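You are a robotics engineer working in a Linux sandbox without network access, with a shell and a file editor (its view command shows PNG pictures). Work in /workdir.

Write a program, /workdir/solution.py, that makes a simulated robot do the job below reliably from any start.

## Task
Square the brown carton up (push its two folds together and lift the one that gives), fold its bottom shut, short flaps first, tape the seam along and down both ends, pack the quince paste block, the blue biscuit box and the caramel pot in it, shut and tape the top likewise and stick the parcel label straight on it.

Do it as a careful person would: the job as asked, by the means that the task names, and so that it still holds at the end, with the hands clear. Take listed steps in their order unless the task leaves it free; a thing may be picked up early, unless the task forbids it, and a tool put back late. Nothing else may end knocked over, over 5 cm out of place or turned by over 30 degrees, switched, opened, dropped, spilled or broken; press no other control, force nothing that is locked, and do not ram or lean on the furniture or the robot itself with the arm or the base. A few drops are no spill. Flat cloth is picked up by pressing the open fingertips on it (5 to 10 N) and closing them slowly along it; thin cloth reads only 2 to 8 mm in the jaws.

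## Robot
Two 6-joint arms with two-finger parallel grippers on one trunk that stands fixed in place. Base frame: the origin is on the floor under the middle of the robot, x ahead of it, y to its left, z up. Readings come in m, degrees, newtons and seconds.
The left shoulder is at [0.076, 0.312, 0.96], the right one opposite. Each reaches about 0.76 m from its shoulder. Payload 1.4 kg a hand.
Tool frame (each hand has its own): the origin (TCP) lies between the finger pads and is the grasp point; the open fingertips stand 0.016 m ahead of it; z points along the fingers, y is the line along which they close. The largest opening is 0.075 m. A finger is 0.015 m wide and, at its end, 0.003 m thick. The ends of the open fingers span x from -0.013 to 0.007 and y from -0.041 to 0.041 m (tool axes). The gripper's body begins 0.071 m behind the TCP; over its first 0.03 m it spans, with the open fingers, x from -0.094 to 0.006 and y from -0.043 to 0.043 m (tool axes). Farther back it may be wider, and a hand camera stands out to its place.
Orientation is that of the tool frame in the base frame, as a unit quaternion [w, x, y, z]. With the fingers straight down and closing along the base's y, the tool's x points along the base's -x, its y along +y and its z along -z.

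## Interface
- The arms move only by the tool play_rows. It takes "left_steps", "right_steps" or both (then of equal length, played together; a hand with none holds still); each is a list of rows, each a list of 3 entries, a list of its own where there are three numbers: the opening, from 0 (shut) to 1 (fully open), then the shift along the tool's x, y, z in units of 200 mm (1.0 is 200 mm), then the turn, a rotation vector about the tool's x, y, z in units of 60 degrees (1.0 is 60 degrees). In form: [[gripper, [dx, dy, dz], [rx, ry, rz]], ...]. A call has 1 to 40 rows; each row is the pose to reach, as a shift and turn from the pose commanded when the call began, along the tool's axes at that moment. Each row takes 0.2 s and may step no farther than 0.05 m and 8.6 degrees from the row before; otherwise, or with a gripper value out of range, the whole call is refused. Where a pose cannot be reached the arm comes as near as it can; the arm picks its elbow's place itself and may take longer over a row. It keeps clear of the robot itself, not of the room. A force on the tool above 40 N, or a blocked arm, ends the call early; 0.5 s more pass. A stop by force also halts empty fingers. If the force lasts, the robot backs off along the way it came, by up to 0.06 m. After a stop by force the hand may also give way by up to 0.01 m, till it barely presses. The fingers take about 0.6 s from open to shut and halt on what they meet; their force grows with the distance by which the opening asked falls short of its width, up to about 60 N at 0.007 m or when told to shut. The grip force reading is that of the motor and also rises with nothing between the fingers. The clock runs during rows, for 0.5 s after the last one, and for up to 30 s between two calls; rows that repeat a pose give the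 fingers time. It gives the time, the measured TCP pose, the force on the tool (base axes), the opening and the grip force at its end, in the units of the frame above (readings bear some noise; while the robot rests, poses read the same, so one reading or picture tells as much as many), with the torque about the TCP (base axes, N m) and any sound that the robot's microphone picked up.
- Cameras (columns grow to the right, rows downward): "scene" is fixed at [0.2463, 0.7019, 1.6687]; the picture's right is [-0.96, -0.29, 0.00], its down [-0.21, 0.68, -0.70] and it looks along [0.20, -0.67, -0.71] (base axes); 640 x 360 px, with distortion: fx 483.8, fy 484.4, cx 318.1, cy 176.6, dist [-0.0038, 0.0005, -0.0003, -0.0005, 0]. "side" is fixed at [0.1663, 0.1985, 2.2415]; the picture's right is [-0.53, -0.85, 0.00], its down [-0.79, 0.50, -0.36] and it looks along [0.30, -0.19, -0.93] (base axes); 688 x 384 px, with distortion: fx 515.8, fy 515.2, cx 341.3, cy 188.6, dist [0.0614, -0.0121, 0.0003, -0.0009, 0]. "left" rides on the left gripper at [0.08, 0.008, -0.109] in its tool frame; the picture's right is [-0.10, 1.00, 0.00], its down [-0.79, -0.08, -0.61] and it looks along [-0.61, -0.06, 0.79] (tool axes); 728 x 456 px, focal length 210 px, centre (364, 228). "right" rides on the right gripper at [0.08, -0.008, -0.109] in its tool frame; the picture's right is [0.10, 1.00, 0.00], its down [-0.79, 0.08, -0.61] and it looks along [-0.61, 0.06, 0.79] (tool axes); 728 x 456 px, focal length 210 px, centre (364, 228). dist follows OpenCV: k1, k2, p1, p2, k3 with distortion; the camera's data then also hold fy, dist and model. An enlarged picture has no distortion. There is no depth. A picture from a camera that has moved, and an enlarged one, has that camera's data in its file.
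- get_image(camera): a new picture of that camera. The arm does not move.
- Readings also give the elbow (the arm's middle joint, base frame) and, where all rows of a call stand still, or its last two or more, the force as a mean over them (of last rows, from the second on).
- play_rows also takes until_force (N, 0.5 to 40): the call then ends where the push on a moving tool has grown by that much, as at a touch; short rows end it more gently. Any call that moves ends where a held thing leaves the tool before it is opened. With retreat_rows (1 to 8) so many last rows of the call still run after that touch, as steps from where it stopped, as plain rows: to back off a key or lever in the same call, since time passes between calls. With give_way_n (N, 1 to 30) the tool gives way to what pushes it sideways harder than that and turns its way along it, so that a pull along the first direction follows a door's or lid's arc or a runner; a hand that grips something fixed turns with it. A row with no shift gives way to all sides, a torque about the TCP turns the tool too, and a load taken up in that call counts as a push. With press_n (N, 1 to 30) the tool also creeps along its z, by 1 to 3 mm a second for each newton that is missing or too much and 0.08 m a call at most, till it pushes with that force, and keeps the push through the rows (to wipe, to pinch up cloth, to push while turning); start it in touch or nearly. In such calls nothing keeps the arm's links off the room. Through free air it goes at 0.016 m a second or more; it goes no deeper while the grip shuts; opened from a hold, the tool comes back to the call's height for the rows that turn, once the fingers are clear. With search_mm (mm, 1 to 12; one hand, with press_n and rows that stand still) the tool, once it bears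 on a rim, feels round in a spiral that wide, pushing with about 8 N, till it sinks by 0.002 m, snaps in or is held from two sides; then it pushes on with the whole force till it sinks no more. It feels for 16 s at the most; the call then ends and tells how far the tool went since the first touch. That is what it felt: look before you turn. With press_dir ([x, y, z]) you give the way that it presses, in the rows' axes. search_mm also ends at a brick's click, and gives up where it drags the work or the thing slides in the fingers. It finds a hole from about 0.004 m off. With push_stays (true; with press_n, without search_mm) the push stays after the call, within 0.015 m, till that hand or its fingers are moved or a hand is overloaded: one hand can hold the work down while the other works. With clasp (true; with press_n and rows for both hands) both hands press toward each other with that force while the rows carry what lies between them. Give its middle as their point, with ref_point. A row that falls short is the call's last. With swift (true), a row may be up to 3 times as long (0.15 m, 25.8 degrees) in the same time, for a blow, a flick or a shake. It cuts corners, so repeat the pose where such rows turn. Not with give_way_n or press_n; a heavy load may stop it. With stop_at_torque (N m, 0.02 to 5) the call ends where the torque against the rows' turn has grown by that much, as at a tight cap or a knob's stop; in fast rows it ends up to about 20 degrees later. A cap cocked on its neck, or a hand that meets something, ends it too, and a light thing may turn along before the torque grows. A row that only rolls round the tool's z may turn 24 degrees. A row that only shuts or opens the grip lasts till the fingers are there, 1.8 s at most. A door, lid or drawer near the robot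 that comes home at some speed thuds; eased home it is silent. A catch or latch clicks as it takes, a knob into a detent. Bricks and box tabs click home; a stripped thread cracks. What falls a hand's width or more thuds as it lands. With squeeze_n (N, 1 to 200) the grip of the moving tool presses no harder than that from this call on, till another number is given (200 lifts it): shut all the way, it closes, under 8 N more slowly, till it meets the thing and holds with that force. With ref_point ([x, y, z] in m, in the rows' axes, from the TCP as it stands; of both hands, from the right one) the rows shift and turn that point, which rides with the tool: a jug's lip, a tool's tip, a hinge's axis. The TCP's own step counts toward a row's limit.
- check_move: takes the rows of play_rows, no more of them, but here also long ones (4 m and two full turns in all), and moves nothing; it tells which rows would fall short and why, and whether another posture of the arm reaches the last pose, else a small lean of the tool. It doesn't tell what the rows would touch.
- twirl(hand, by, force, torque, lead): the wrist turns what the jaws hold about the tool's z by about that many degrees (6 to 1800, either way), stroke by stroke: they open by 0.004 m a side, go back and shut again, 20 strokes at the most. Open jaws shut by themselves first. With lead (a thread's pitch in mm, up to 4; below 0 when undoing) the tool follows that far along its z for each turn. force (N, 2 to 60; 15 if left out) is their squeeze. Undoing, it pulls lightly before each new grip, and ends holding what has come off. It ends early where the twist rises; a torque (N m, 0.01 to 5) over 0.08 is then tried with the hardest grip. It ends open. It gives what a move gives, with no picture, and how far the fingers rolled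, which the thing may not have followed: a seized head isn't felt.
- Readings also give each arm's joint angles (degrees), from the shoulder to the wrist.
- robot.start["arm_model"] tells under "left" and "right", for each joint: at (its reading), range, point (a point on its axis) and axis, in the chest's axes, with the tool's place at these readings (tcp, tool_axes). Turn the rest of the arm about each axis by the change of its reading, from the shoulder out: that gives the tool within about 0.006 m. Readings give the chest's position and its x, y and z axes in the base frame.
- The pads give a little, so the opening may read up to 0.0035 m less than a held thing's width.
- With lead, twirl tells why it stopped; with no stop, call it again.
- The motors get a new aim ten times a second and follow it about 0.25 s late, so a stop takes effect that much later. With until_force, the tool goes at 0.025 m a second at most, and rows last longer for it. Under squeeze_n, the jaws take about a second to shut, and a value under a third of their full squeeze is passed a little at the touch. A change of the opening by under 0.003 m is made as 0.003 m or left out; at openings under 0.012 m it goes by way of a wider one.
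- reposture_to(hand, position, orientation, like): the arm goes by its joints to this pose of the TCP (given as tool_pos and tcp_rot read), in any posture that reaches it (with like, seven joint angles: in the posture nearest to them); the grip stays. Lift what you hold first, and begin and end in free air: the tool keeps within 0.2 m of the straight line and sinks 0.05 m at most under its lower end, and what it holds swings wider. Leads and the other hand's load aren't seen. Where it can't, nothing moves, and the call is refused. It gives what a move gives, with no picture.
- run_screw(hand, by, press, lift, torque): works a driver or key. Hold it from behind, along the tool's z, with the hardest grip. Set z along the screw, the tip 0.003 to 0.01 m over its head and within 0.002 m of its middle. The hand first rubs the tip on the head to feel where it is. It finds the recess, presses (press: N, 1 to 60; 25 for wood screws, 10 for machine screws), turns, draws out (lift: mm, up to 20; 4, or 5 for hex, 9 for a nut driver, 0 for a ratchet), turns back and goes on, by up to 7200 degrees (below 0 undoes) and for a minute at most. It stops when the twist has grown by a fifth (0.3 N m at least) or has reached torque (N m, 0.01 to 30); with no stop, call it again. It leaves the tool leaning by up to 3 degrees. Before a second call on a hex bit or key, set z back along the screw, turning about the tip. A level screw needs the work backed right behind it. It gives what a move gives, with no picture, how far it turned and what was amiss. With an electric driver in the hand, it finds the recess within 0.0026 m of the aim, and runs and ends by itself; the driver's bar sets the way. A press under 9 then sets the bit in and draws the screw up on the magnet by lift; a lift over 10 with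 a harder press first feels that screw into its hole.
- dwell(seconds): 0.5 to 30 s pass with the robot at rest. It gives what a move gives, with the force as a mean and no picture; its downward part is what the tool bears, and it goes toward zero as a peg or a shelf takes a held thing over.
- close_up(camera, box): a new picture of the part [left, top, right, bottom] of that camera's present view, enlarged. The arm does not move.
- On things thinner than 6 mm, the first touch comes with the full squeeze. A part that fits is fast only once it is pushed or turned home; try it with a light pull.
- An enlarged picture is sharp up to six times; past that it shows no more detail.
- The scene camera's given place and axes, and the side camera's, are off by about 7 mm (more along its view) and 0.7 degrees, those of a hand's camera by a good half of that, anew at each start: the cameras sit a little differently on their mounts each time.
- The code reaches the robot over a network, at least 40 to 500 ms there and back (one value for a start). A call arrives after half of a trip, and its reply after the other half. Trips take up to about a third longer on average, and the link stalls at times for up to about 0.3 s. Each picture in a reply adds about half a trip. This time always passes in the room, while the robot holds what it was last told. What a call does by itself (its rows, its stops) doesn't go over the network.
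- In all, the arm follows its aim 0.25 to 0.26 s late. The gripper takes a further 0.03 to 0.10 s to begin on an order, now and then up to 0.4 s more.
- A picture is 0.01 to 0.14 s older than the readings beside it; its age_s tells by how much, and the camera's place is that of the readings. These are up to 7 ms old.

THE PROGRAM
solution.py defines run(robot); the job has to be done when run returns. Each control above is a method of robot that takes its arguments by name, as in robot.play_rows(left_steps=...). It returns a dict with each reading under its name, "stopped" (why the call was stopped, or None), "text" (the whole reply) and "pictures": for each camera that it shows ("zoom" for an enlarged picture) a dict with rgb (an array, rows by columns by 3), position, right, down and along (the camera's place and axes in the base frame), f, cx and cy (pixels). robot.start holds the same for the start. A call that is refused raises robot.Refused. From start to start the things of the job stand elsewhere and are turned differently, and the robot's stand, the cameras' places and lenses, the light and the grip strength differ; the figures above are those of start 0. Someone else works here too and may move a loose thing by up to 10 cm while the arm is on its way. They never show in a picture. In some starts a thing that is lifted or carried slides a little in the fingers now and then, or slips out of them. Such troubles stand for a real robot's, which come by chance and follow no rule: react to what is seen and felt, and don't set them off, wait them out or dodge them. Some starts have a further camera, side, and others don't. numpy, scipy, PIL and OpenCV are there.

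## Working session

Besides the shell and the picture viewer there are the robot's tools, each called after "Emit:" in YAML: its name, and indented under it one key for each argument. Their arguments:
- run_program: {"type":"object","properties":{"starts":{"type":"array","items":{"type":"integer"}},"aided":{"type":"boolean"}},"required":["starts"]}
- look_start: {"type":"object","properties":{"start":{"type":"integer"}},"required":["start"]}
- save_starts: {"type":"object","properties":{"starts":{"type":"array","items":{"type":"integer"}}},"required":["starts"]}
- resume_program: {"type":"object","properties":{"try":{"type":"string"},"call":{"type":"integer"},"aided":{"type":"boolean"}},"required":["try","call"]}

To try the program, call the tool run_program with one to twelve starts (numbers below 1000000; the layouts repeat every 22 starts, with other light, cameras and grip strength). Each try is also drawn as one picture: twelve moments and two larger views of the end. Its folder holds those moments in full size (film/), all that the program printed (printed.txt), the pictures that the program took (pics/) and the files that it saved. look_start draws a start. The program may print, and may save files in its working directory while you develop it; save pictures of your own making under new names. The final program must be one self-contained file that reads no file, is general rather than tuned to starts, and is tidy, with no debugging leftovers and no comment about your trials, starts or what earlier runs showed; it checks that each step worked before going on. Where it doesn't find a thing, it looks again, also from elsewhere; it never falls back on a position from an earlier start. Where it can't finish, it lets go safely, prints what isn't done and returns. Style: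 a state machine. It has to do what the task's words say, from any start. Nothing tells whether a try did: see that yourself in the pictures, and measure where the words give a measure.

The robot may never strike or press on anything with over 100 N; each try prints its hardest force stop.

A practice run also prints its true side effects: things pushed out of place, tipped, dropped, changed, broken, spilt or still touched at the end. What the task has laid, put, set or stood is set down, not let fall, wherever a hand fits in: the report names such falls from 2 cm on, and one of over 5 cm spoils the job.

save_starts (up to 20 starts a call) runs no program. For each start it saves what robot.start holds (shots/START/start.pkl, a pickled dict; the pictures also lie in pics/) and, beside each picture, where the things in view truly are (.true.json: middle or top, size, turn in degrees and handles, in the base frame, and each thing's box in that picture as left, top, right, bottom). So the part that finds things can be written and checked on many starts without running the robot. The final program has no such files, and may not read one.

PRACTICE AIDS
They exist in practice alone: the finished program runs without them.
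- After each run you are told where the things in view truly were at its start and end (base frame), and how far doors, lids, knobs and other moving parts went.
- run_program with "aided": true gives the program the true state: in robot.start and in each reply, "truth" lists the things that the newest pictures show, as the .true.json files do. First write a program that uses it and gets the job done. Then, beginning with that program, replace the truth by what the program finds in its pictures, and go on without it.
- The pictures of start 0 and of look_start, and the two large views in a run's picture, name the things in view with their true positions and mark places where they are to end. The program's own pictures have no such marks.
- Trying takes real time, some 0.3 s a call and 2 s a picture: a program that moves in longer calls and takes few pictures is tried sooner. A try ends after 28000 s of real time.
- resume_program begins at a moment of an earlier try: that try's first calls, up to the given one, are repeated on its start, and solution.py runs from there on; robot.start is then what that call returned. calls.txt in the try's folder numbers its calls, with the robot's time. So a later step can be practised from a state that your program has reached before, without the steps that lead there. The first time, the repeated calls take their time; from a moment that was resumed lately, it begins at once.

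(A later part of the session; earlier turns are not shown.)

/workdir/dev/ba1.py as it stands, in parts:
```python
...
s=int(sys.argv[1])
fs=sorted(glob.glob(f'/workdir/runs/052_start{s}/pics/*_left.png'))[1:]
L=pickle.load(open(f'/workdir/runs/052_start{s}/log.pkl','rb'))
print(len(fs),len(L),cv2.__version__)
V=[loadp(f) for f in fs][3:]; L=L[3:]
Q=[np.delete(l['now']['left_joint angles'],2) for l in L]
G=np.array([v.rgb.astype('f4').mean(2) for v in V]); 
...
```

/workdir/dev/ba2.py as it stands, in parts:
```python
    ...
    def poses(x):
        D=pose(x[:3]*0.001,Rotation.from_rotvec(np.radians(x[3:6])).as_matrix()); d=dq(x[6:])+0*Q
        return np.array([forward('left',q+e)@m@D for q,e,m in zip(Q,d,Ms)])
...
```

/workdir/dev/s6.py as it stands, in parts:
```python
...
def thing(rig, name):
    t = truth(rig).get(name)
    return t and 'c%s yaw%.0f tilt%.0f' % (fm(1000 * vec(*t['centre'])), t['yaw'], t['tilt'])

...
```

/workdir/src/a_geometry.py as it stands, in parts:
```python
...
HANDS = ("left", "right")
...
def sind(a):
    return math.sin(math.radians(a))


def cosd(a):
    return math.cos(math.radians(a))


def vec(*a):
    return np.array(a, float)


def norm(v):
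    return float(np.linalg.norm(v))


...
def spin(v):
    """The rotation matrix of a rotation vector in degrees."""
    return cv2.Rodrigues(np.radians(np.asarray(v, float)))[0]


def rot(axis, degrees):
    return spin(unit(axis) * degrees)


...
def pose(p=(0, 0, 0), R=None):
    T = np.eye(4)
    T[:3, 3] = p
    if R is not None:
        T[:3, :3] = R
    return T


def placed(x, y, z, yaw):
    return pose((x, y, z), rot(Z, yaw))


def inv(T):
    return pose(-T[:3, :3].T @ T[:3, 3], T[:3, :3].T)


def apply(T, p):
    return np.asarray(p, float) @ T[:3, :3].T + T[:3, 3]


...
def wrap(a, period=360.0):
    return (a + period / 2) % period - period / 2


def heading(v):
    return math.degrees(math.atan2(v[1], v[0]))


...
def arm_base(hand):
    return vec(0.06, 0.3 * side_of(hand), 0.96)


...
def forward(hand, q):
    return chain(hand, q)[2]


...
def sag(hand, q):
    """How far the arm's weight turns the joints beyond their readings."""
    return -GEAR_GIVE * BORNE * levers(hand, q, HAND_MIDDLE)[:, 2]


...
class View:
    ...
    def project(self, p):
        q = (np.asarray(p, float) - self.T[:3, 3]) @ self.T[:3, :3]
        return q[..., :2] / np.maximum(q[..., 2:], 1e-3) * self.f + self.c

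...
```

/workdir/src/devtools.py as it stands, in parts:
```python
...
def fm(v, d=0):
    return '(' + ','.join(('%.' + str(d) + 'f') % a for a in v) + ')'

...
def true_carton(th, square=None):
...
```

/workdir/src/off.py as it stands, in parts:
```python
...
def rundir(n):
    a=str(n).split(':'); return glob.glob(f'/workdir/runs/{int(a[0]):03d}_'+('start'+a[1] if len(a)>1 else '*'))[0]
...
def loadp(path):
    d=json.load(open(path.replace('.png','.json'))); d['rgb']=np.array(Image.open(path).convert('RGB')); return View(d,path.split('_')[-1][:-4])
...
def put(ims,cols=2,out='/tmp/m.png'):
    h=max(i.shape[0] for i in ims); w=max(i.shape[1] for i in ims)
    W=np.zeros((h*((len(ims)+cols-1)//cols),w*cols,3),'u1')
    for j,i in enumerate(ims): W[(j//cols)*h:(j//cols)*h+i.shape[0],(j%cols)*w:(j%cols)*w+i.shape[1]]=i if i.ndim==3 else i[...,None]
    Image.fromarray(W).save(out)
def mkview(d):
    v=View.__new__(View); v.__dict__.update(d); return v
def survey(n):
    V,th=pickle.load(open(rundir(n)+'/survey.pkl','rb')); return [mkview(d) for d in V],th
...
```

View /tmp/m.png

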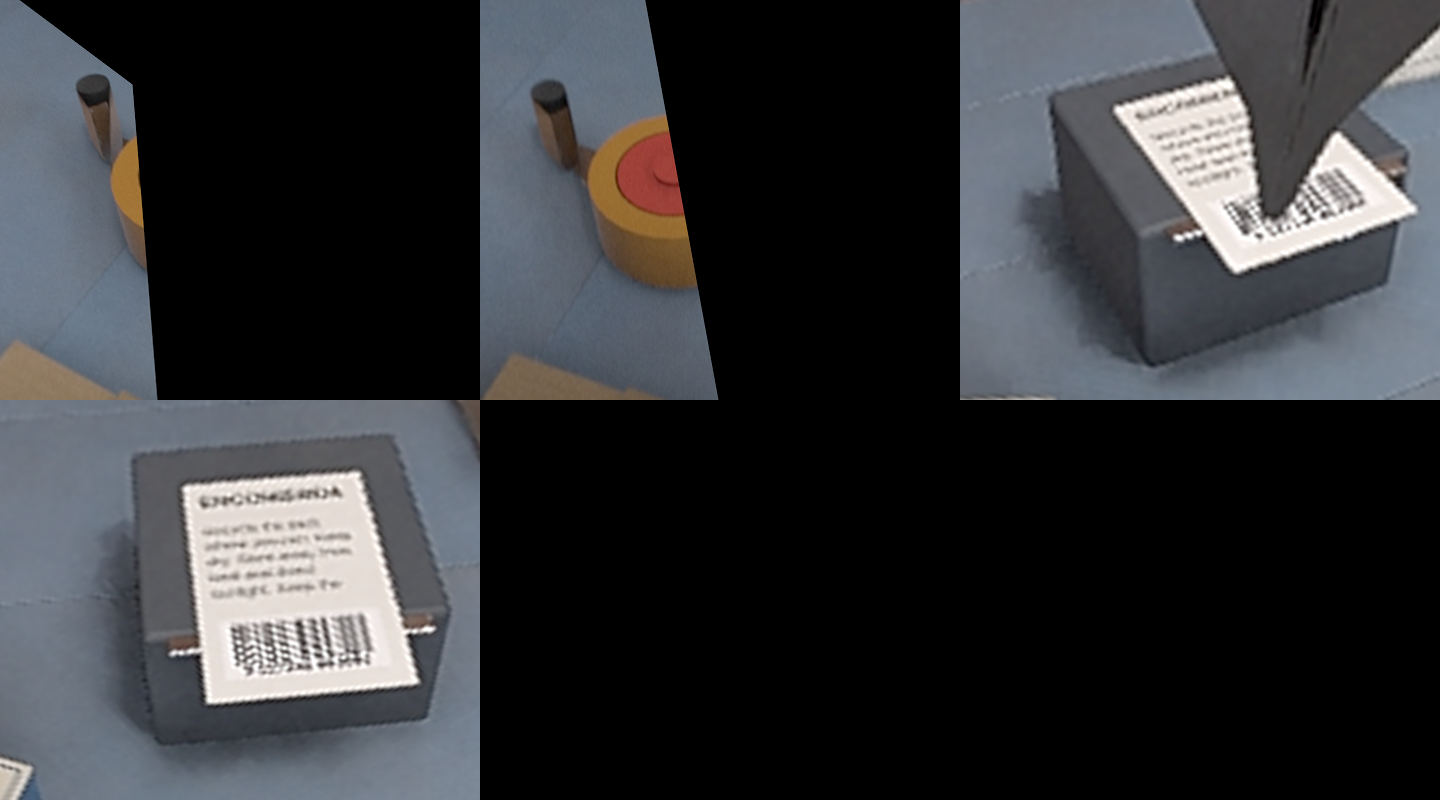

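```bash
cd /workdir/src; rm c_calibrate.py d_models.py; cat > c_models.py <<'E'

# ================================================================ the things

TABLE = 0.74
OTHER, TOP, CARDBOARD, WHITE, DARK, RED, BLUE, AMBER, UNSEEN = range(9)   # colours; TOP is the table's


def prism(outline, low, high):
    return np.array([(x, y, z) for z in (low, high) for x, y in outline])


def oblong(length, width, x=0.0, y=0.0):
    return [(x + a * length / 2, y + b * width / 2) for a, b in ((1, 1), (-1, 1), (-1, -1), (1, -1))]


def disc(radius, x=0.0, y=0.0):
    return [(x + radius * cosd(a), y + radius * sind(a)) for a in range(0, 360, 18)]


class Kind:
    """What a thing looks like: convex bodies over its place on the table, its colours, and the one that tells it."""

    def __init__(self, bodies, colours, telling, period, around=(TOP,)):
        self.bodies, self.colours, self.telling, self.period, self.around = bodies, colours, telling, period, around
        self.size = np.ptp(np.concatenate(bodies), axis=0)

    def at(self, T):
        return [apply(T, body) for body in self.bodies], self.colours, self.around


QUINCE, BISCUITS, POT, GUN, LABEL, FLAT = "quince paste block", "biscuit box", "caramel pot", "tape gun", "label", "flat carton"
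GOODS = (QUINCE, BISCUITS, POT)
KINDS = {
    QUINCE: Kind([prism(oblong(0.099, 0.051), 0.001, 0.035)], (RED, WHITE, CARDBOARD), RED, 180),
    BISCUITS: Kind([prism(oblong(0.110, 0.050), 0, 0.042)], (BLUE, WHITE), BLUE, 180),
    POT: Kind([prism(disc(0.0262), 0, 0.048)], (WHITE, AMBER, CARDBOARD, RED), WHITE, 10),
    GUN: Kind([prism(oblong(0.125, 0.022, -0.091, -0.017), 0.014, 0.044), prism(disc(0.055, 0.0325, 0.0075), 0.004, 0.054)], (RED, AMBER), RED, 360),
    LABEL: Kind([prism(oblong(0.114, 0.076), 0.0748, 0.075)], (WHITE,), WHITE, 180, (TOP, DARK)),
    FLAT: Kind([prism(oblong(0.241, 0.350), 0, 0.009)], (CARDBOARD,), CARDBOARD, 180),
}

# The carton's frame lies in the middle of the squared tube: x from bottom to top, y from the right wall
# to the left one, z from the front wall, which lies on the table at first, to the back wall.

LONG, SHORT, HIGH, CARD = 0.21, 0.14, 0.101, 0.0035
FLAP, SLOT = 0.071, 0.004
WALLS = ("front", "left", "back", "right")
FLAPS = [(wall, end) for end in ("bottom", "top") for wall in WALLS]
BOX_CORNERS = np.array(list(itertools.product((-0.5, 0.5), repeat=3)))


def wall_frame(wall, square=90.0):
    """Middle of a wall's inner face, its direction round the tube, its outward normal and its length."""
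    up, foot = vec(0, -cosd(square), sind(square)), vec(0, 0, -SHORT / 2)
    if wall in ("front", "back"):
        return (foot, Y, -Z, LONG) if wall == "front" else (foot + SHORT * up, Y, Z, LONG)
    s = 1 if wall == "left" else -1
    return foot + s * LONG / 2 * Y + SHORT / 2 * up, up, s * vec(0, sind(square), cosd(square)), SHORT


def flap_frame(wall, end, angle, square=90.0):
    """Middle of a flap's hinge, the hinge's direction, the way to its edge, its outer normal and its width."""
    middle, along, out, length = wall_frame(wall, square)
    axis = X if end == "top" else -X
    hinge = middle + out * CARD / 2 + axis * (HIGH / 2 - (0 if length == LONG else 0.004))
    c, s = cosd(angle), sind(angle)
    return hinge, along, c * axis - s * out, c * out + s * axis, length - 2 * SLOT


def panels(T, square, flaps):
    """The corners of the four walls and the eight flaps."""
    boards = []
    for wall in WALLS:
        middle, along, out, length = wall_frame(wall, square)
        boards.append(middle + out * CARD / 2 + BOX_CORNERS @ [length * along, (HIGH - (0 if length == LONG else 0.008)) * X, CARD * out])
    for wall, end in FLAPS:
        hinge, along, way, normal, width = flap_frame(wall, end, flaps.get((wall, end), 0.0), square)
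        boards.append(hinge + way * FLAP / 2 + BOX_CORNERS @ [width * along, FLAP * way, CARD * normal])
    return list(apply(T, np.array(boards)))


FLAT_TO_TUBE = pose((0, SHORT / 2, SHORT / 2 + CARD))

# The gun's own frame lies in the middle of the roller: x from the handle to the roller, y toward the blade.

ROLLER = 0.012
GUN_ON_TABLE = pose((0.1415, -0.0505, 0.029))

E
cat > d_vision.py <<'E'

# ================================================================ seeing


def colours_of(view, table=None):
    """Names the colour of each pixel, judged against the table's; returns that too."""
    log = np.log(cv2.GaussianBlur(view.rgb.astype(np.float32), (0, 0), 0.7) + 6)
    tone = np.dstack([log[..., 0] - log[..., 2], log[..., 0] - log[..., 1], log.mean(2)])
    lit = tone[::3, ::3][tone[::3, ::3, 2] > 3.6]
    if table is None and len(lit):
        table = np.median(lit[lit[:, 0] < np.percentile(lit[:, 0], 4) + 0.12], axis=0)
    warm, red, light = np.moveaxis(tone - table, 2, 0)
    colours = np.select(
        [red > 0.5 + 0.28 * warm, (warm > 1.12) & (red < 0.5 * warm), (warm > 0.56) & (red < 0.55 * warm), warm > 0.56,
         warm < -0.2, (warm > 0.12) & (light > 0.08), warm < 0.12 - 0.17 * np.clip(light, -0.7, 0)],
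        [RED, AMBER, CARDBOARD, OTHER, BLUE, WHITE, TOP], DARK).astype(np.uint8)
    colours[light < -1.25] = DARK
    return colours, table


def colour_at(view, uv):
    uv = np.asarray(uv, np.float32)
    return cv2.remap(view.colours, uv[..., 0], uv[..., 1], cv2.INTER_NEAREST, borderValue=UNSEEN)


def among(found, colours):
    table = np.zeros(UNSEEN + 1, bool)
    table[list(colours)] = True
    return table[found]


def outline(view, T, bodies, spacing=5.0):
    """Points on the bodies' common outline as (corner, corner, share between them), their pixels and outward normals."""
    corners = np.concatenate(bodies)
    local = apply(inv(T), corners)
    if local[:, 2].min() < 0.015:
        return None
    uv = local[:, :2] / local[:, 2:] * view.f + view.c
    height, width = view.colours.shape
    cover, edges, first = np.zeros((height, width), np.uint8), [], 0
    for body in bodies:
        hull = first + cv2.convexHull(uv[first:first + len(body)].astype(np.float32), returnPoints=False).ravel()
        cv2.fillConvexPoly(cover, np.int32(np.clip(uv[hull], -2e4, 2e4) * 8), 1, shift=3)
        edges.append(np.column_stack([hull, np.roll(hull, -1)]))
        first += len(body)
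    edges = np.concatenate(edges)
    run = uv[edges[:, 1]] - uv[edges[:, 0]]
    length = np.linalg.norm(run, axis=1) + 1e-9
    count = np.minimum(np.round(length / spacing), 80).astype(int)
    which = np.repeat(np.arange(len(edges)), count)
    share = (np.arange(len(which)) - np.repeat(np.cumsum(count) - count, count) + 0.5) / count[which]
    a, b = edges[which].T
    points = local[a] + share[:, None] * (local[b] - local[a])
    at, normal = points[:, :2] / points[:, 2:] * view.f + view.c, (run[:, ::-1] * (1, -1) / length[:, None])[which]
    beside = np.int32(np.round(at + 2.5 * normal))
    free = (beside > 3).all(1) & (beside < (width - 4, height - 4)).all(1)
    free[free] = cover[beside[free, 1], beside[free, 0]] == 0
    return (a[free], b[free], share[free], at[free], normal[free]) if free.any() else None


def edge_near(view, at, normal, radius, inner, outer):
    """How far along each normal the colour changes from inner to outer (nan if it doesn't), and where it speaks against an edge."""
    reach = np.arange(-radius - 3, radius + 4)
    line = (at[:, None] + reach[:, None] * normal[:, None]).astype(np.float32)
    found = colour_at(view, line)
    inside, outside = among(found, inner), among(found, outer)
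    tone = cv2.remap(view.rgb, line[..., 0], line[..., 1], cv2.INTER_LINEAR).astype(np.float32)
    change = np.linalg.norm(tone[:, 2:] - tone[:, :-2], axis=2)
    gate = (inside[:, :-6] | inside[:, 1:-5]) & (outside[:, 6:] | outside[:, 5:-1])
    best = np.argmax(gate * change[:, 2:-2] / (1 + np.abs(reach[3:-3]) / radius), axis=1)
    rows = np.arange(len(at))
    before, peak, after = (change[rows, best + k] for k in (1, 2, 3))
    shift = best - radius + np.clip((after - before) / np.maximum(2 * (2 * peak - before - after), 1e-3), -1, 1)
    middle = radius + 3
    against = (found[:, middle - 3] == TOP) & (found[:, middle + 3] == TOP) | inside[:, middle - 3] & inside[:, middle + 3]
    return np.where(gate[rows, best], shift, np.nan), against


def fit(views, model, start, spread, radii=(12, 6, 3, 3), places=None):
    """The parameters that lay the model's outlines on the pictures' edges.

    model(x) lists things as (bodies, own colours, colours around); places(x), if given, the cameras' poses.
    Also returns, for each thing, how many outline points agree with the pictures and how many speak against them."""
    x, spread = np.array(start, float), np.asarray(spread, float)
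    places = places or (lambda x: [view.T for view in views])
    f, c = np.array([view.f for view in views]), np.array([view.c for view in views])
    for radius in radii:
        marks, first, things, cameras = [], 0, model(x), places(x)
        votes = np.zeros((len(things), 2))
        for k, (bodies, inner, outer) in enumerate(things):
            for i, view in enumerate(views):
                points = outline(view, cameras[i], bodies)
                if points:
                    a, b, share, at, normal = points
                    shift, against = edge_near(view, at, normal, radius, inner, outer)
                    agree = np.abs(shift) < 2
                    votes[k] += agree.sum(), (against & ~agree).sum()
                    marks.append(np.column_stack([a + first, b + first, np.full(len(a), i), share, at + shift[:, None] * normal, normal]))
            first += sum(map(len, bodies))
        marks = np.concatenate(marks or [np.zeros((0, 8))])
        marks = marks[~np.isnan(marks[:, 4])]
        if len(marks) < 8:
            break
        a, b, i = marks[:, :3].astype(int).T

        def misfit(x):
            corners, T = np.concatenate([body for thing in model(x) for body in thing[0]]), np.array(places(x))[i]
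            local = np.einsum("nji,nj->ni", T[:, :3, :3], corners[a] + marks[:, 3:4] * (corners[b] - corners[a]) - T[:, :3, 3])
            return ((local[:, :2] / local[:, 2:] * f[i] + c[i] - marks[:, 4:6]) * marks[:, 6:]).sum(1)

        off = misfit(x)
        slope = np.column_stack([(misfit(x + 0.01 * spread * e) - off) / 0.01 for e in np.eye(len(x))])
        step, hold = np.zeros(len(x)), 2.0 * radius
        for scale in np.geomspace(radius, radius / 5, 8):
            weight = 1 / (1 + ((off + slope @ step) / scale) ** 2)
            step = np.linalg.solve(slope.T * weight @ slope + hold * np.eye(len(x)), -slope.T @ (weight * off) - hold * (x - start) / spread)
        x = x + step * spread
    return x, votes


# ---- top views

CELL = 0.004
GRID = np.dstack(np.meshgrid(np.arange(0.2, 1.0, CELL), np.arange(-0.9, 0.62, CELL), indexing="ij"))


def top_view(views, z):
    """For each colour, the share of the views that show it at each cell of a level; hands in the way don't count."""
    points = np.dstack([GRID, np.full(GRID.shape[:2], z)])
    counts = np.zeros((UNSEEN + 1,) + GRID.shape[:2], np.float32)
    for view in views:
        found = colour_at(view, view.project(points))
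        counts += found == np.arange(UNSEEN + 1)[:, None, None]
    return counts / (counts[:UNSEEN].sum(0) - 0.7 * counts[DARK] + 0.3)


def stamp(kind, yaw, grown=0):
    half = int(np.abs(np.concatenate(kind.bodies)[:, :2]).max() * 1.3 / CELL) + 8
    mask = np.zeros((2 * half + 1, 2 * half + 1), np.uint8)
    for body in kind.bodies:
        cv2.fillConvexPoly(mask, cv2.convexHull(np.int32(((body @ rot(Z, yaw).T)[:, 1::-1] / CELL + half) * 8)), 1, shift=3)
    return cv2.dilate(mask, np.ones((2 * grown + 1,) * 2, np.uint8)).astype(np.float32)


def candidates(views, kind, count=3):
    """The likeliest places of a thing on the table, as (x, y, yaw)."""
    high = np.concatenate(kind.bodies)[:, 2].max()
    low, top = top_view(views, TABLE + max(0.008, high - 0.036)), top_view(views, TABLE + high - 0.003)
    own = top[list(kind.colours)].sum(0)
    inside = own + low[kind.telling] + top[WHITE] * (WHITE in kind.colours)
    scores, yaws = [], np.arange(0, kind.period, 10.0)
    for yaw in yaws:
        core = stamp(kind, yaw)
        ring = stamp(kind, yaw, 5) - stamp(kind, yaw, 2)
        scores.append(cv2.filter2D(inside, -1, core / core.sum()) - 1.5 * cv2.filter2D(own, -1, ring / ring.sum()))
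    turn, score, found = np.argmax(scores, axis=0), np.max(scores, axis=0), []
    for _ in range(count):
        cell = np.unravel_index(np.argmax(score), score.shape)
        found.append(vec(*GRID[cell], yaws[turn[cell]]))
        score[np.linalg.norm(GRID - GRID[cell], axis=2) < 0.04] = -9
    return found


def on_table(x):
    return placed(x[0], x[1], TABLE, x[2])

E
cat > /tmp/a.py <<'E'
exec(open('/workdir/src/off.py').read())
ims=[]
for s in (0,13,4):
    V,th=survey('53:%d'%s)
    for v in V: v.colours,t=colours_of(v)
    ims+=[PAL[V[k].colours] for k in ((8,9) if s==0 else (0,8) if s==13 else (8,5))]
    for name,kind in KINDS.items():
        t0=time.time(); c=candidates(V,kind); tr=true_place(th,name)
        print(s,name,fm(tr*(1000,1000,1)),*[fm(wrap3(x-tr,kind)*(1000,1000,1)) for x in c],'%.1f'%(time.time()-t0))
put(ims,2)
E
cat >> devtools.py <<'E'

PAL=np.uint8([(120,0,120),(60,90,130),(200,160,100),(255,255,255),(40,40,40),(255,0,0),(0,0,255),(255,200,0),(0,255,0)])
TRUE_NAME={QUINCE:'quince paste block',BISCUITS:'blue biscuit box',POT:'caramel pot',GUN:'red tape gun',LABEL:'parcel label'}
def true_place(th,name):
    if name==FLAT:
        T=true_carton(th)[0]@inv(FLAT_TO_TUBE); return vec(T[0,3],T[1,3],heading(T[:3,0]))
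    t=th.get(TRUE_NAME[name])
    return vec(np.nan,np.nan,np.nan) if t is None else vec(*t['centre'][:2],t['yaw']+(90 if name==LABEL else 0))
def wrap3(d,kind): return vec(d[0],d[1],wrap(d[2],kind.period))
E
python3 /tmp/a.py
```

```text
0 quince paste block (629,250,25) (-121,-150,-35) (-1,-26,-5) (-161,-146,-25) 0.2
0 biscuit box (497,120,-5) (7,-16,-5) (363,-620,-25) (263,-120,-15) 0.2
0 caramel pot (458,241,73) (14,-21,-3) (22,-137,-3) (66,-141,-3) 0.1
0 tape gun (622,-501,10) (-14,-19,-10) (-82,-35,160) (-138,-11,-60) 0.3
0 label (722,29,-13) (-2,-29,-7) (202,-541,-27) (178,-173,3) 0.2
0 flat carton (523,-187,10) (-11,-13,0) (-7,-53,0) (-15,27,0) 0.2
13 quince paste block (361,182,-178) (263,74,58) (15,-10,-2) (107,150,88) 0.2
13 biscuit box (610,275,-114) (6,-27,-6) (94,-175,-66) (-10,-67,4) 0.2
13 caramel pot (450,358,125) (174,-98,-5) (18,-22,-5) (366,-426,-5) 0.1
13 tape gun (514,-466,10) (-6,-6,0) (30,-30,60) (-70,-38,170) 0.3
13 label (665,110,0) (7,-26,0) (191,-202,-30) (163,-362,-70) 0.2
13 flat carton (475,-150,-0) (1,-10,0) (1,-50,0) (1,30,0) 0.2
4 quince paste block (415,153,79) (105,-97,-79) (-11,-1,11) (285,7,-79) 0.2
4 biscuit box (528,59,1) (-12,-3,-1) (312,-471,-31) (332,-107,9) 0.2
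4 caramel pot (717,164,160) (-181,-108,0) (-17,-8,0) (-225,-112,0) 0.1
4 tape gun (nan,nan,nan) (nan,nan,nan) (nan,nan,nan) (nan,nan,nan) 0.3
4 label (702,-113,11) (-18,-3,-1) (186,49,-41) (150,-115,-51) 0.2
4 flat carton (499,-252,-1) (-19,4,1) (-19,-36,1) (-19,44,1) 0.2
```

View /tmp/m.png

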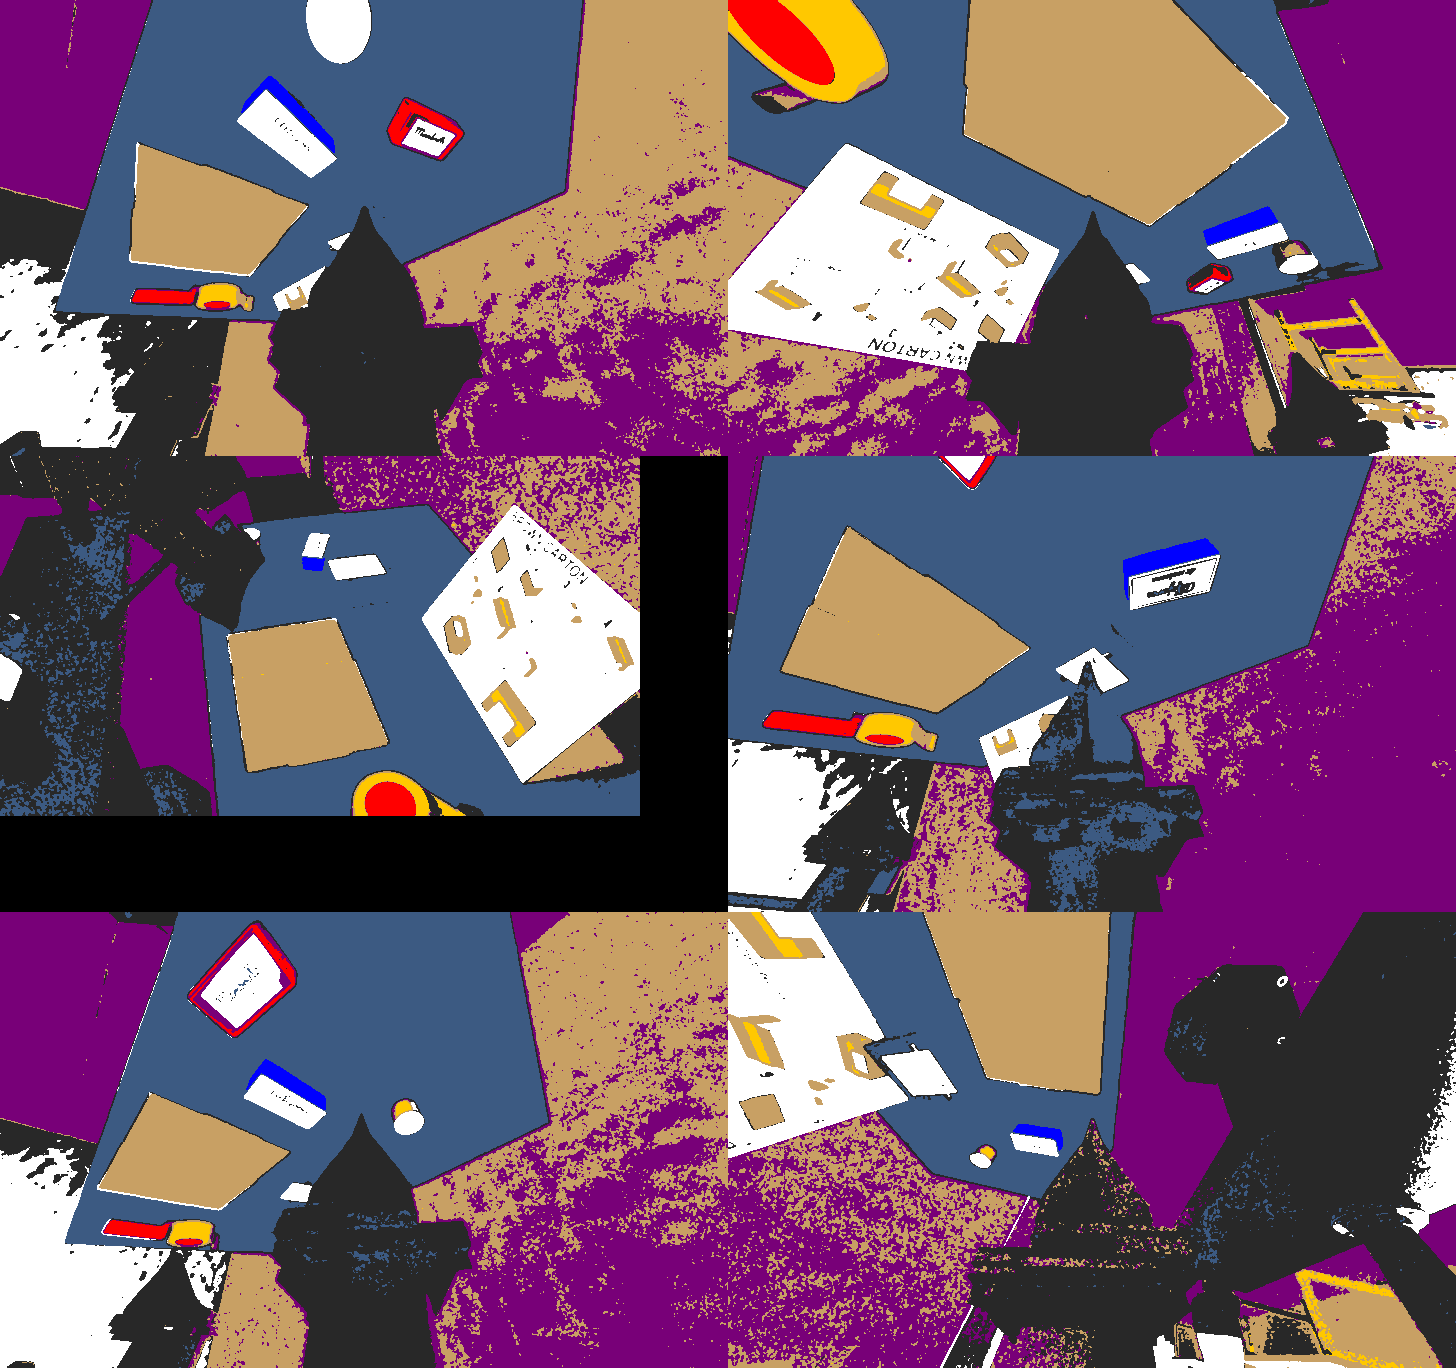

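```bash
cd /workdir/src; cat > e_survey.py <<'E'

def agreement(votes):
    return votes[0] / (votes[0] + votes[1] + 12.0)


def refine(views, name, guess, radii=(12, 6, 3, 3)):
    """A thing's place near a guess, and how well the pictures agree with it."""
    kind = KINDS[name]
    x, votes = fit(views, lambda x: [kind.at(on_table(x))], guess, (0.02, 0.02, 15 if kind.period > 10 else 1e-3), radii)
    return x, agreement(votes[0]), votes[0][0]


def find(views, name, taken=()):
    """A thing's place as (x, y, yaw), or None."""
    tries = [refine(views, name, guess) for guess in candidates(views, KINDS[name], 4)]
    tries = [t for t in tries if all(norm(t[0][:2] - other[:2]) > 0.04 for other in taken)]
    x, share, _ = max(tries, key=lambda t: t[1], default=(None, 0, 0))
    return x if share > 0.6 else None


# ================================================================ calibration
# The joints stand some degrees off their readings. Things of known size, seen from several
# postures, fit all pictures only with the right offsets, which gives these and the cameras' true places.

POSTURES = np.array([(-3, -12, 104, 57, 81, -15), (29, -7, 110, 59, 90, -56), (40, -12, 134, 26, 128, 45), (14, 38, 63, 64, 89, -20),
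                     (9, 27, 62, 55, 72, 35), (-13, 40, 48, 70, 55, -35), (-30, -2, 110, 60, 52, 20), (-3, -8, 89, 51, 68, -75),
                     (7, -28, 102, 61, 80, -5), (25, 5, 80, 62, 105, 70)], float)


class Calibration:
    """Fits offsets and mounts to shots of (view as read, joint readings or None)."""

    def __init__(self, shots):
        self.views = [view for view, _ in shots]
        self.cameras = sorted({view.camera for view in self.views})
        self.seats = [view.T if q is None else inv(forward(view.camera, q)) @ view.T for view, q in shots]
        self.sagged = [None if q is None else q + sag(view.camera, q) for view, q in shots]
        self.seat = {view.camera: seat for view, seat in zip(self.views, self.seats)}
        self.spread = np.concatenate([vec(1.5, 0.6, 0.6, 3, 3, 3)] * 2 +
                                     [vec(2, 2, 3, 0.3, 0.3, 0.3) * (1 if c in HANDS else 2) for c in self.cameras])
        self.x = np.zeros(len(self.spread))

    def unpack(self, x):
        x = x[:len(self.spread)].reshape(-1, 6)
        return dict(zip(HANDS, x[:2])), {c: self.seat[c] @ pose(d[:3] / 1000, spin(d[3:])) @ inv(self.seat[c]) for c, d in zip(self.cameras, x[2:])}

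    def places(self, x):
        offset, mount = self.unpack(x)
        return [(np.eye(4) if q is None else forward(view.camera, q + offset[view.camera])) @ mount[view.camera] @ seat
                for view, q, seat in zip(self.views, self.sagged, self.seats)]

    def improve(self, things, radii):
        """Refits everything to the things, {name: place}; returns their new places and the agreement."""
        n = len(self.spread)

        def model(x):
            return [KINDS[name].at(on_table(p)) for name, p in zip(things, x[n:].reshape(-1, 3))]
        spread = np.concatenate([self.spread] + [(0.05, 0.05, 10 if KINDS[name].period > 10 else 1e-3) for name in things])
        x, votes = fit(self.views, model, np.concatenate([self.x, *things.values()]), spread, radii, self.places, np.r_[np.zeros(n), np.ravel(list(things.values()))])
        self.x = x[:n]
        for view, T in zip(self.views, self.places(x)):
            view.T = T
        return dict(zip(things, x[n:].reshape(-1, 3))), agreement(votes.sum(0))

E
python3 - <<'E'
s=open('/workdir/src/d_vision.py').read()
s=s.replace("radii=(12, 6, 3, 3), places=None):","radii=(12, 6, 3, 3), places=None, likely=None):").replace("hold * (x - start) / spread","hold * (x - (start if likely is None else likely)) / spread").replace("red < 0.55 * warm","red < 0.51 * warm")
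open('/workdir/src/d_vision.py','w').write(s)
E
cat > /tmp/a.py <<'E'
exec(open('/workdir/src/off.py').read())
def rep(tag,things,th): print(tag,*[n[:4]+fm(wrap3(x-true_place(th,n),KINDS[n])*(1000,1000,1),1) for n,x in things.items()])
for s in (0,13,4):
    shots=[(mkview(d),q) for d,q in pickle.load(open(rundir('53:%d'%s)+'/shots.pkl','rb'))]; th=survey('53:%d'%s)[1]
    shots=[k for k in shots if k[0].camera!='side']
    for v,q in shots: v.colours,t=colours_of(v)
    t0=time.time(); cal=Calibration(shots)
    things={FLAT:candidates([v for v in cal.views if v.camera not in HANDS],KINDS[FLAT])[0]}; rep('start',things,th)
    things,a=cal.improve(things,(40,30,20,10,5,3)); rep('%.2f'%a,things,th); print(fm(cal.x,1),time.time()-t0)
    for n in (BISCUITS,QUINCE,POT,GUN,LABEL):
        x=find(cal.views,n,things.values())
        if x is None: print('miss',n)
        else: things[n]=x
    rep('found',things,th)
    things,a=cal.improve(things,(6,3,3)); rep('%.2f'%a,things,th); print(fm(cal.x,1),time.time()-t0)
    for h in HANDS: rep(h,{n:refine([v for v in cal.views if v.camera==h],n,x)[0] for n,x in things.items()},th)
    print([(n[:4],'%.2f %d'%refine(cal.views,n,x)[1:]) for n,x in things.items()])
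E
python3 /tmp/a.py
```

```text
start flat(-22.7,26.7,0.4)
0.99 flat(-1.3,-24.9,-2.3)
(3.1,-0.3,-0.4,-4.8,1.3,-0.8,-2.8,-0.6,0.0,1.7,1.1,0.1,0.3,-0.2,-4.5,0.0,-0.1,-0.1,0.8,-4.6,0.7,0.2,0.1,0.0,-0.8,-3.2,2.2,1.3,-0.2,0.5) 0.5475740432739258
found flat(-1.3,-24.9,-2.3) bisc(13.1,-19.6,-2.5) quin(18.1,-25.2,-2.8) cara(18.2,-17.8,-3.0) tape(-18.3,-24.5,-2.2) labe(8.3,-31.1,-3.5)
0.98 flat(-2.9,-24.1,-1.7) bisc(10.0,-19.6,-2.9) quin(15.8,-25.0,-2.4) cara(15.7,-17.9,-3.0) tape(-16.0,-23.1,-2.5) labe(5.3,-30.2,-3.1)
(3.2,-0.7,-0.5,-4.3,1.5,-0.6,-2.4,-0.7,-0.4,2.5,1.2,-0.5,-1.1,-2.3,-4.2,-0.1,-0.1,-0.0,-0.0,-7.3,2.1,-0.1,0.1,0.1,-3.1,-7.5,14.5,1.2,-0.1,2.0) 2.4515790939331055
left flat(-2.7,-25.7,-2.2) bisc(10.0,-19.9,-2.9) quin(15.9,-25.0,-2.6) cara(15.9,-17.9,-3.0) tape(-16.1,-18.2,-1.8) labe(5.0,-29.3,-3.1)
right flat(-3.0,-23.7,-1.5) bisc(10.5,-18.9,-3.1) quin(15.5,-27.5,-2.3) cara(15.2,-19.0,-3.0) tape(-16.4,-23.3,-2.5) labe(5.4,-31.1,-3.0)
[('flat', '0.98 1739'), ('bisc', '0.97 682'), ('quin', '0.97 477'), ('cara', '0.89 199'), ('tape', '0.95 540'), ('labe', '0.98 536')]
start flat(1.0,-2.0,0.0)
0.94 flat(7.3,-13.4,-1.1)
(0.6,0.0,-0.5,-4.4,-0.7,3.1,-2.5,-1.1,-0.3,0.2,-1.2,1.5,0.5,-0.5,-2.3,-0.1,0.2,0.1,-0.4,-4.5,4.6,-0.0,-0.2,-0.1,1.1,3.4,-3.5,-0.7,0.7,0.4) 0.5279593467712402
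found flat(7.3,-13.4,-1.1) bisc(17.0,-13.8,-1.8) quin(15.7,-7.5,0.4) cara(20.6,-10.5,-5.0) tape(-2.8,-11.0,-1.0) labe(12.6,-15.1,-1.8)
0.96 flat(6.2,-13.4,-0.4) bisc(14.9,-14.8,-1.0) quin(13.2,-8.1,-0.2) cara(17.1,-10.4,-5.0) tape(1.3,-10.2,-0.7) labe(10.8,-15.1,-1.6)
(1.0,-0.0,-1.3,-3.4,-0.2,3.5,-2.3,-0.8,-1.2,1.1,-1.2,1.0,0.8,-3.0,-2.0,-0.3,0.2,0.1,-0.7,-5.3,6.8,0.0,-0.2,-0.1,-1.3,5.1,-6.0,-0.1,0.6,0.8) 2.269990921020508
left flat(6.6,-14.5,-1.3) bisc(14.8,-14.8,-1.2) quin(13.5,-8.1,-0.3) cara(17.2,-10.5,-5.0) tape(0.9,-5.8,2.0) labe(10.5,-14.6,-1.4)
right flat(6.2,-13.0,-0.3) bisc(16.1,-13.2,-0.7) quin(12.8,-7.2,0.3) cara(17.6,-7.2,-5.0) tape(0.7,-10.5,-0.8) labe(10.6,-17.3,-1.7)
[('flat', '0.93 1608'), ('bisc', '0.96 557'), ('quin', '0.94 386'), ('cara', '0.81 100'), ('tape', '0.95 547'), ('labe', '0.97 613')]
start flat(-7.3,-4.0,1.5)
0.98 flat(-13.9,-13.1,-0.4)
(1.6,-0.4,-0.6,0.8,1.8,-2.4,-1.1,-0.9,0.4,3.1,1.1,-0.4,0.5,0.3,-4.7,0.1,0.0,0.0,0.8,-4.5,-0.8,0.1,0.3,0.2,-0.8,1.9,-1.7,-0.6,-0.1,0.4) 0.5174574851989746
found flat(-13.9,-13.1,-0.4) bisc(-6.1,-10.0,-1.3) quin(-5.6,-7.5,-0.4) cara(-6.8,-12.8,0.0) tape(nan,nan,nan) labe(-11.6,-15.0,-1.4)
0.98 flat(-14.1,-11.2,-0.1) bisc(-8.3,-8.4,-1.0) quin(-8.3,-6.1,-0.3) cara(-7.8,-10.8,0.0) tape(nan,nan,nan) labe(-12.4,-11.9,-0.9)
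(1.7,-1.0,-0.7,1.4,1.9,-2.3,-0.9,-0.7,-0.1,3.6,1.0,-0.7,-0.6,-0.1,-6.2,-0.1,0.2,0.2,0.1,-4.2,0.3,0.3,0.4,0.3,-2.4,3.7,-5.7,0.0,-0.1,1.1) 2.3642048835754395
left flat(-15.3,-15.4,-0.8) bisc(-8.3,-8.2,-1.2) quin(-8.2,-6.1,-0.3) cara(-8.2,-10.7,0.0) tape(nan,nan,nan) labe(-12.2,-10.1,-0.6)
right flat(-14.0,-11.1,-0.0) bisc(-8.4,-8.7,-0.5) quin(-8.7,-5.3,-0.1) cara(-6.3,-10.4,0.0) tape(nan,nan,nan) labe(-12.4,-12.2,-0.9)
[('flat', '0.98 1694'), ('bisc', '0.97 692'), ('quin', '0.90 367'), ('cara', '0.97 333'), ('tape', '0.93 465'), ('labe', '0.96 548')]
```

```bash
cd /workdir/src; cat > /tmp/a.py <<'E'
exec(open('/workdir/src/off.py').read())
def study(tag,h,shots,things,x1):
    views=[v for v,q in shots]; Q=[q for v,q in shots]
    for v in views: v.colours=colours_of(v)[0]
    seats=[inv(forward(h,q))@v.T for v,q in shots]; S=[sag(h,q) for q in Q]
    def places(x):
        B=pose(arm_base(h)+x[12:15]/1000,spin((x[15],x[16],0)))@pose(-arm_base(h)); D=pose(x[6:9]/1000,spin(x[9:12]))
        return [B@forward(h,q+x[:6]+s*(1+np.r_[0,x[17:22]]))@seat@D for q,s,seat in zip(Q,S,seats)]
    model=lambda x:[KINDS[n].at(on_table(p)) for n,p in things.items()]
    for name,b,g in (('nobase',1e-3,1e-3),('base',1,1e-3),('base+sag',1,1)):
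        spread=np.r_[3,2,2,4,4,4,4,4,4,.5,.5,.5,b*vec(20,20,20,1,1),g*np.ones(5)]
        x,votes=fit(views,model,np.r_[x1,np.zeros(16)],spread,(30,20,10,5,3,3,2),places,np.zeros(22))
        e=np.concatenate([edge_near(v,*o[3:],3,t[1],t[2])[0] for v,T in zip(views,places(x)) for t in model(x) for o in [outline(v,T,t[0])] if o])
        print(tag,h,name,'q',fm(x[:6],1),'m',fm(x[6:12],1),'base',fm(x[12:17],1),'sag',fm(x[17:],1),'e %.2f mean %.2f n%d'%(np.nanmedian(np.abs(e)),np.nanmean(e),(~np.isnan(e)).sum()))
for s in (0,20):
    fs=sorted(glob.glob(f'/workdir/runs/052_start{s}/pics/*_left.png'))[1:]; L=pickle.load(open(f'/workdir/runs/052_start{s}/log.pkl','rb')); th={}
    for l in L: th.update({t['name']:t for t in l['now']['truth']})
    shots=[(loadp(f),np.delete(l['now']['left_joint angles'],2)) for f,l in zip(fs,L) if l['tag']=='p']
    study('52:%d'%s,'left',shots,{n:true_place(th,n) for n in KINDS if n!=BISCUITS},vec(0,0,0,-4.8,1.3,0)*(s==0))
for s in (0,13,4):
    shots=[(mkview(d),q) for d,q in pickle.load(open(rundir('53:%d'%s)+'/shots.pkl','rb'))]; th=survey('53:%d'%s)[1]
    for h in HANDS:
        study(s,h,[k for k in shots if k[0].camera==h],{n:true_place(th,n) for n in KINDS if n!=GUN},np.zeros(6))
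E
python3 /tmp/a.py
```

```text
52:0 left nobase q (1.6,-1.9,1.1,-4.1,1.7,-0.3) m (0.5,-2.9,-9.7,-0.4,0.1,0.0) base (-0.0,0.0,-0.0,0.0,0.0) sag (0.0,-0.0,-0.0,0.0,0.0) e 1.30 mean -0.25 n6347
52:0 left base q (0.9,-0.3,-0.3,-4.6,1.5,-0.7) m (0.3,0.2,-2.7,0.2,-0.1,-0.1) base (-18.8,3.2,-1.7,-0.1,-0.5) sag (0.0,-0.0,-0.0,0.0,0.0) e 0.97 mean -0.02 n6979
52:0 left base+sag q (0.8,-1.1,0.9,-4.8,1.4,-0.7) m (0.6,-0.2,-4.0,-0.0,-0.2,-0.2) base (-15.0,2.0,0.7,-0.1,-0.3) sag (0.6,-1.2,-0.9,0.2,0.9) e 0.91 mean -0.00 n7012
52:20 left nobase q (0.0,-0.2,-0.8,0.3,0.2,0.7) m (1.0,3.7,1.1,0.0,0.1,0.0) base (-0.0,-0.0,0.0,0.0,-0.0) sag (0.0,0.0,-0.0,-0.0,-0.0) e 1.00 mean -0.11 n6158
52:20 left base q (-0.0,0.1,-0.1,-0.7,-0.1,0.8) m (1.1,2.0,0.2,-0.1,0.1,-0.0) base (-0.6,0.6,6.4,0.4,-0.2) sag (-0.0,-0.0,-0.0,0.0,-0.0) e 1.00 mean -0.08 n6212
52:20 left base+sag q (-0.1,-0.2,0.3,-0.6,-0.1,0.8) m (1.3,2.5,-0.4,-0.1,0.1,-0.0) base (0.2,-0.2,5.6,0.4,-0.2) sag (0.2,-1.2,-0.4,-0.1,0.2) e 1.00 mean -0.10 n6234
0 left nobase q (1.8,-0.9,0.4,-4.1,2.5,-0.2) m (1.2,-1.7,-15.6,-0.8,-0.2,-0.2) base (-0.0,0.0,-0.0,-0.0,0.0) sag (0.0,-0.0,-0.0,0.0,0.0) e 1.00 mean -0.41 n1703
0 left base q (0.6,-0.2,0.3,-5.3,1.6,-0.7) m (-1.1,-1.1,-3.4,0.1,-0.1,-0.1) base (-21.0,-0.4,6.9,0.0,-0.1) sag (-0.0,-0.0,-0.0,0.0,0.0) e 0.56 mean -0.29 n1810
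0 left base+sag q (0.6,-0.3,0.1,-5.0,1.6,-0.7) m (-0.7,-0.6,-3.9,0.1,-0.2,-0.1) base (-20.1,-0.7,4.8,0.1,-0.2) sag (0.1,-0.0,-0.5,0.2,0.2) e 0.55 mean -0.28 n1804
0 right nobase q (-0.2,-0.4,-1.5,2.8,0.8,-0.4) m (-0.7,-6.8,8.3,0.6,0.1,0.1) base (0.0,0.0,0.0,0.0,-0.0) sag (-0.0,0.0,0.0,-0.0,-0.0) e 1.00 mean -0.15 n1880
0 right base q (-0.1,0.4,1.0,1.0,1.4,-0.2) m (0.9,-5.5,1.2,0.0,0.0,-0.0) base (5.8,5.2,3.3,0.4,-0.9) sag (0.0,0.0,-0.0,-0.0,-0.0) e 0.79 mean -0.31 n1917
0 right base+sag q (-0.1,0.3,0.8,1.1,1.4,-0.2) m (0.9,-4.0,-0.1,0.0,0.0,-0.0) base (6.1,5.6,2.1,0.3,-0.6) sag (-0.2,-0.0,-0.3,-0.8,-0.1) e 0.81 mean -0.32 n1919
13 left nobase q (0.4,0.5,-0.3,-3.5,0.2,3.5) m (-1.2,-2.1,-12.8,-1.3,0.4,0.3) base (-0.0,0.0,0.0,0.0,0.0) sag (0.0,-0.0,-0.0,0.0,-0.0) e 1.08 mean -0.49 n1633
13 left base q (-0.4,0.6,-0.2,-4.8,-0.2,3.4) m (1.9,-3.4,-2.2,-0.3,0.2,-0.1) base (-19.1,-0.3,10.7,0.5,-0.2) sag (0.0,-0.0,-0.0,0.0,0.0) e 0.48 mean -0.35 n1732
13 left base+sag q (-0.4,0.5,-0.1,-4.7,-0.2,3.4) m (2.2,-3.3,-2.0,-0.3,0.1,-0.1) base (-18.7,-0.5,9.9,0.5,-0.4) sag (0.2,-0.0,-0.1,0.3,0.1) e 0.47 mean -0.35 n1727
13 right nobase q (-0.7,-0.8,-0.8,0.8,-1.3,1.7) m (2.2,-6.4,4.1,-0.1,-0.4,-0.4) base (0.0,0.0,0.0,0.0,-0.0) sag (0.0,-0.0,-0.0,-0.0,-0.0) e 1.00 mean -0.23 n1697
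13 right base q (-0.4,0.6,1.4,-1.7,-0.8,1.6) m (1.9,-2.7,3.5,0.1,-0.3,-0.3) base (-1.3,-0.3,7.7,0.7,-0.9) sag (-0.0,-0.0,-0.0,-0.0,0.0) e 0.92 mean -0.27 n1731
13 right base+sag q (-0.4,0.7,0.8,-0.9,-0.8,1.6) m (1.5,-1.8,2.7,0.0,-0.3,-0.3) base (-0.8,-0.1,4.2,0.5,-0.7) sag (-0.3,-0.1,-0.8,-0.6,0.1) e 0.82 mean -0.25 n1725
4 left nobase q (0.4,-1.1,-0.6,1.1,1.7,-2.7) m (0.2,1.2,-1.5,0.3,0.1,0.1) base (0.0,-0.0,0.0,0.0,-0.0) sag (-0.0,0.0,-0.0,-0.0,-0.0) e 0.84 mean -0.43 n1766
4 left base q (0.7,0.4,1.7,-1.2,2.3,-2.5) m (1.1,4.0,-8.5,0.0,0.1,0.1) base (1.6,-4.0,6.8,-0.0,-1.3) sag (0.0,0.0,-0.0,-0.0,0.0) e 0.43 mean -0.37 n1802
4 left base+sag q (0.7,0.1,1.8,-1.2,2.3,-2.5) m (1.2,4.4,-8.8,0.0,0.1,0.0) base (2.2,-4.3,6.0,0.0,-1.3) sag (0.3,0.2,-0.1,-0.1,0.1) e 0.41 mean -0.37 n1803
4 right nobase q (-0.4,-0.9,-0.8,3.3,0.6,-0.6) m (-1.1,-2.2,9.8,1.3,0.3,0.3) base (0.0,0.0,0.0,0.0,-0.0) sag (-0.0,0.0,0.0,-0.0,-0.0) e 1.13 mean -0.06 n1891
4 right base q (0.0,-0.1,1.4,2.1,1.2,-0.4) m (1.1,-3.5,-1.5,0.2,0.3,0.2) base (15.7,4.3,5.5,0.2,-0.4) sag (0.0,-0.0,-0.0,0.0,-0.0) e 0.83 mean -0.20 n2014
4 right base+sag q (0.0,-0.2,1.0,2.7,1.2,-0.4) m (0.7,-2.4,-2.5,0.2,0.3,0.2) base (16.6,4.8,2.2,0.2,-0.4) sag (0.2,-0.0,-0.7,-0.0,-0.2) e 0.81 mean -0.20 n2016
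```

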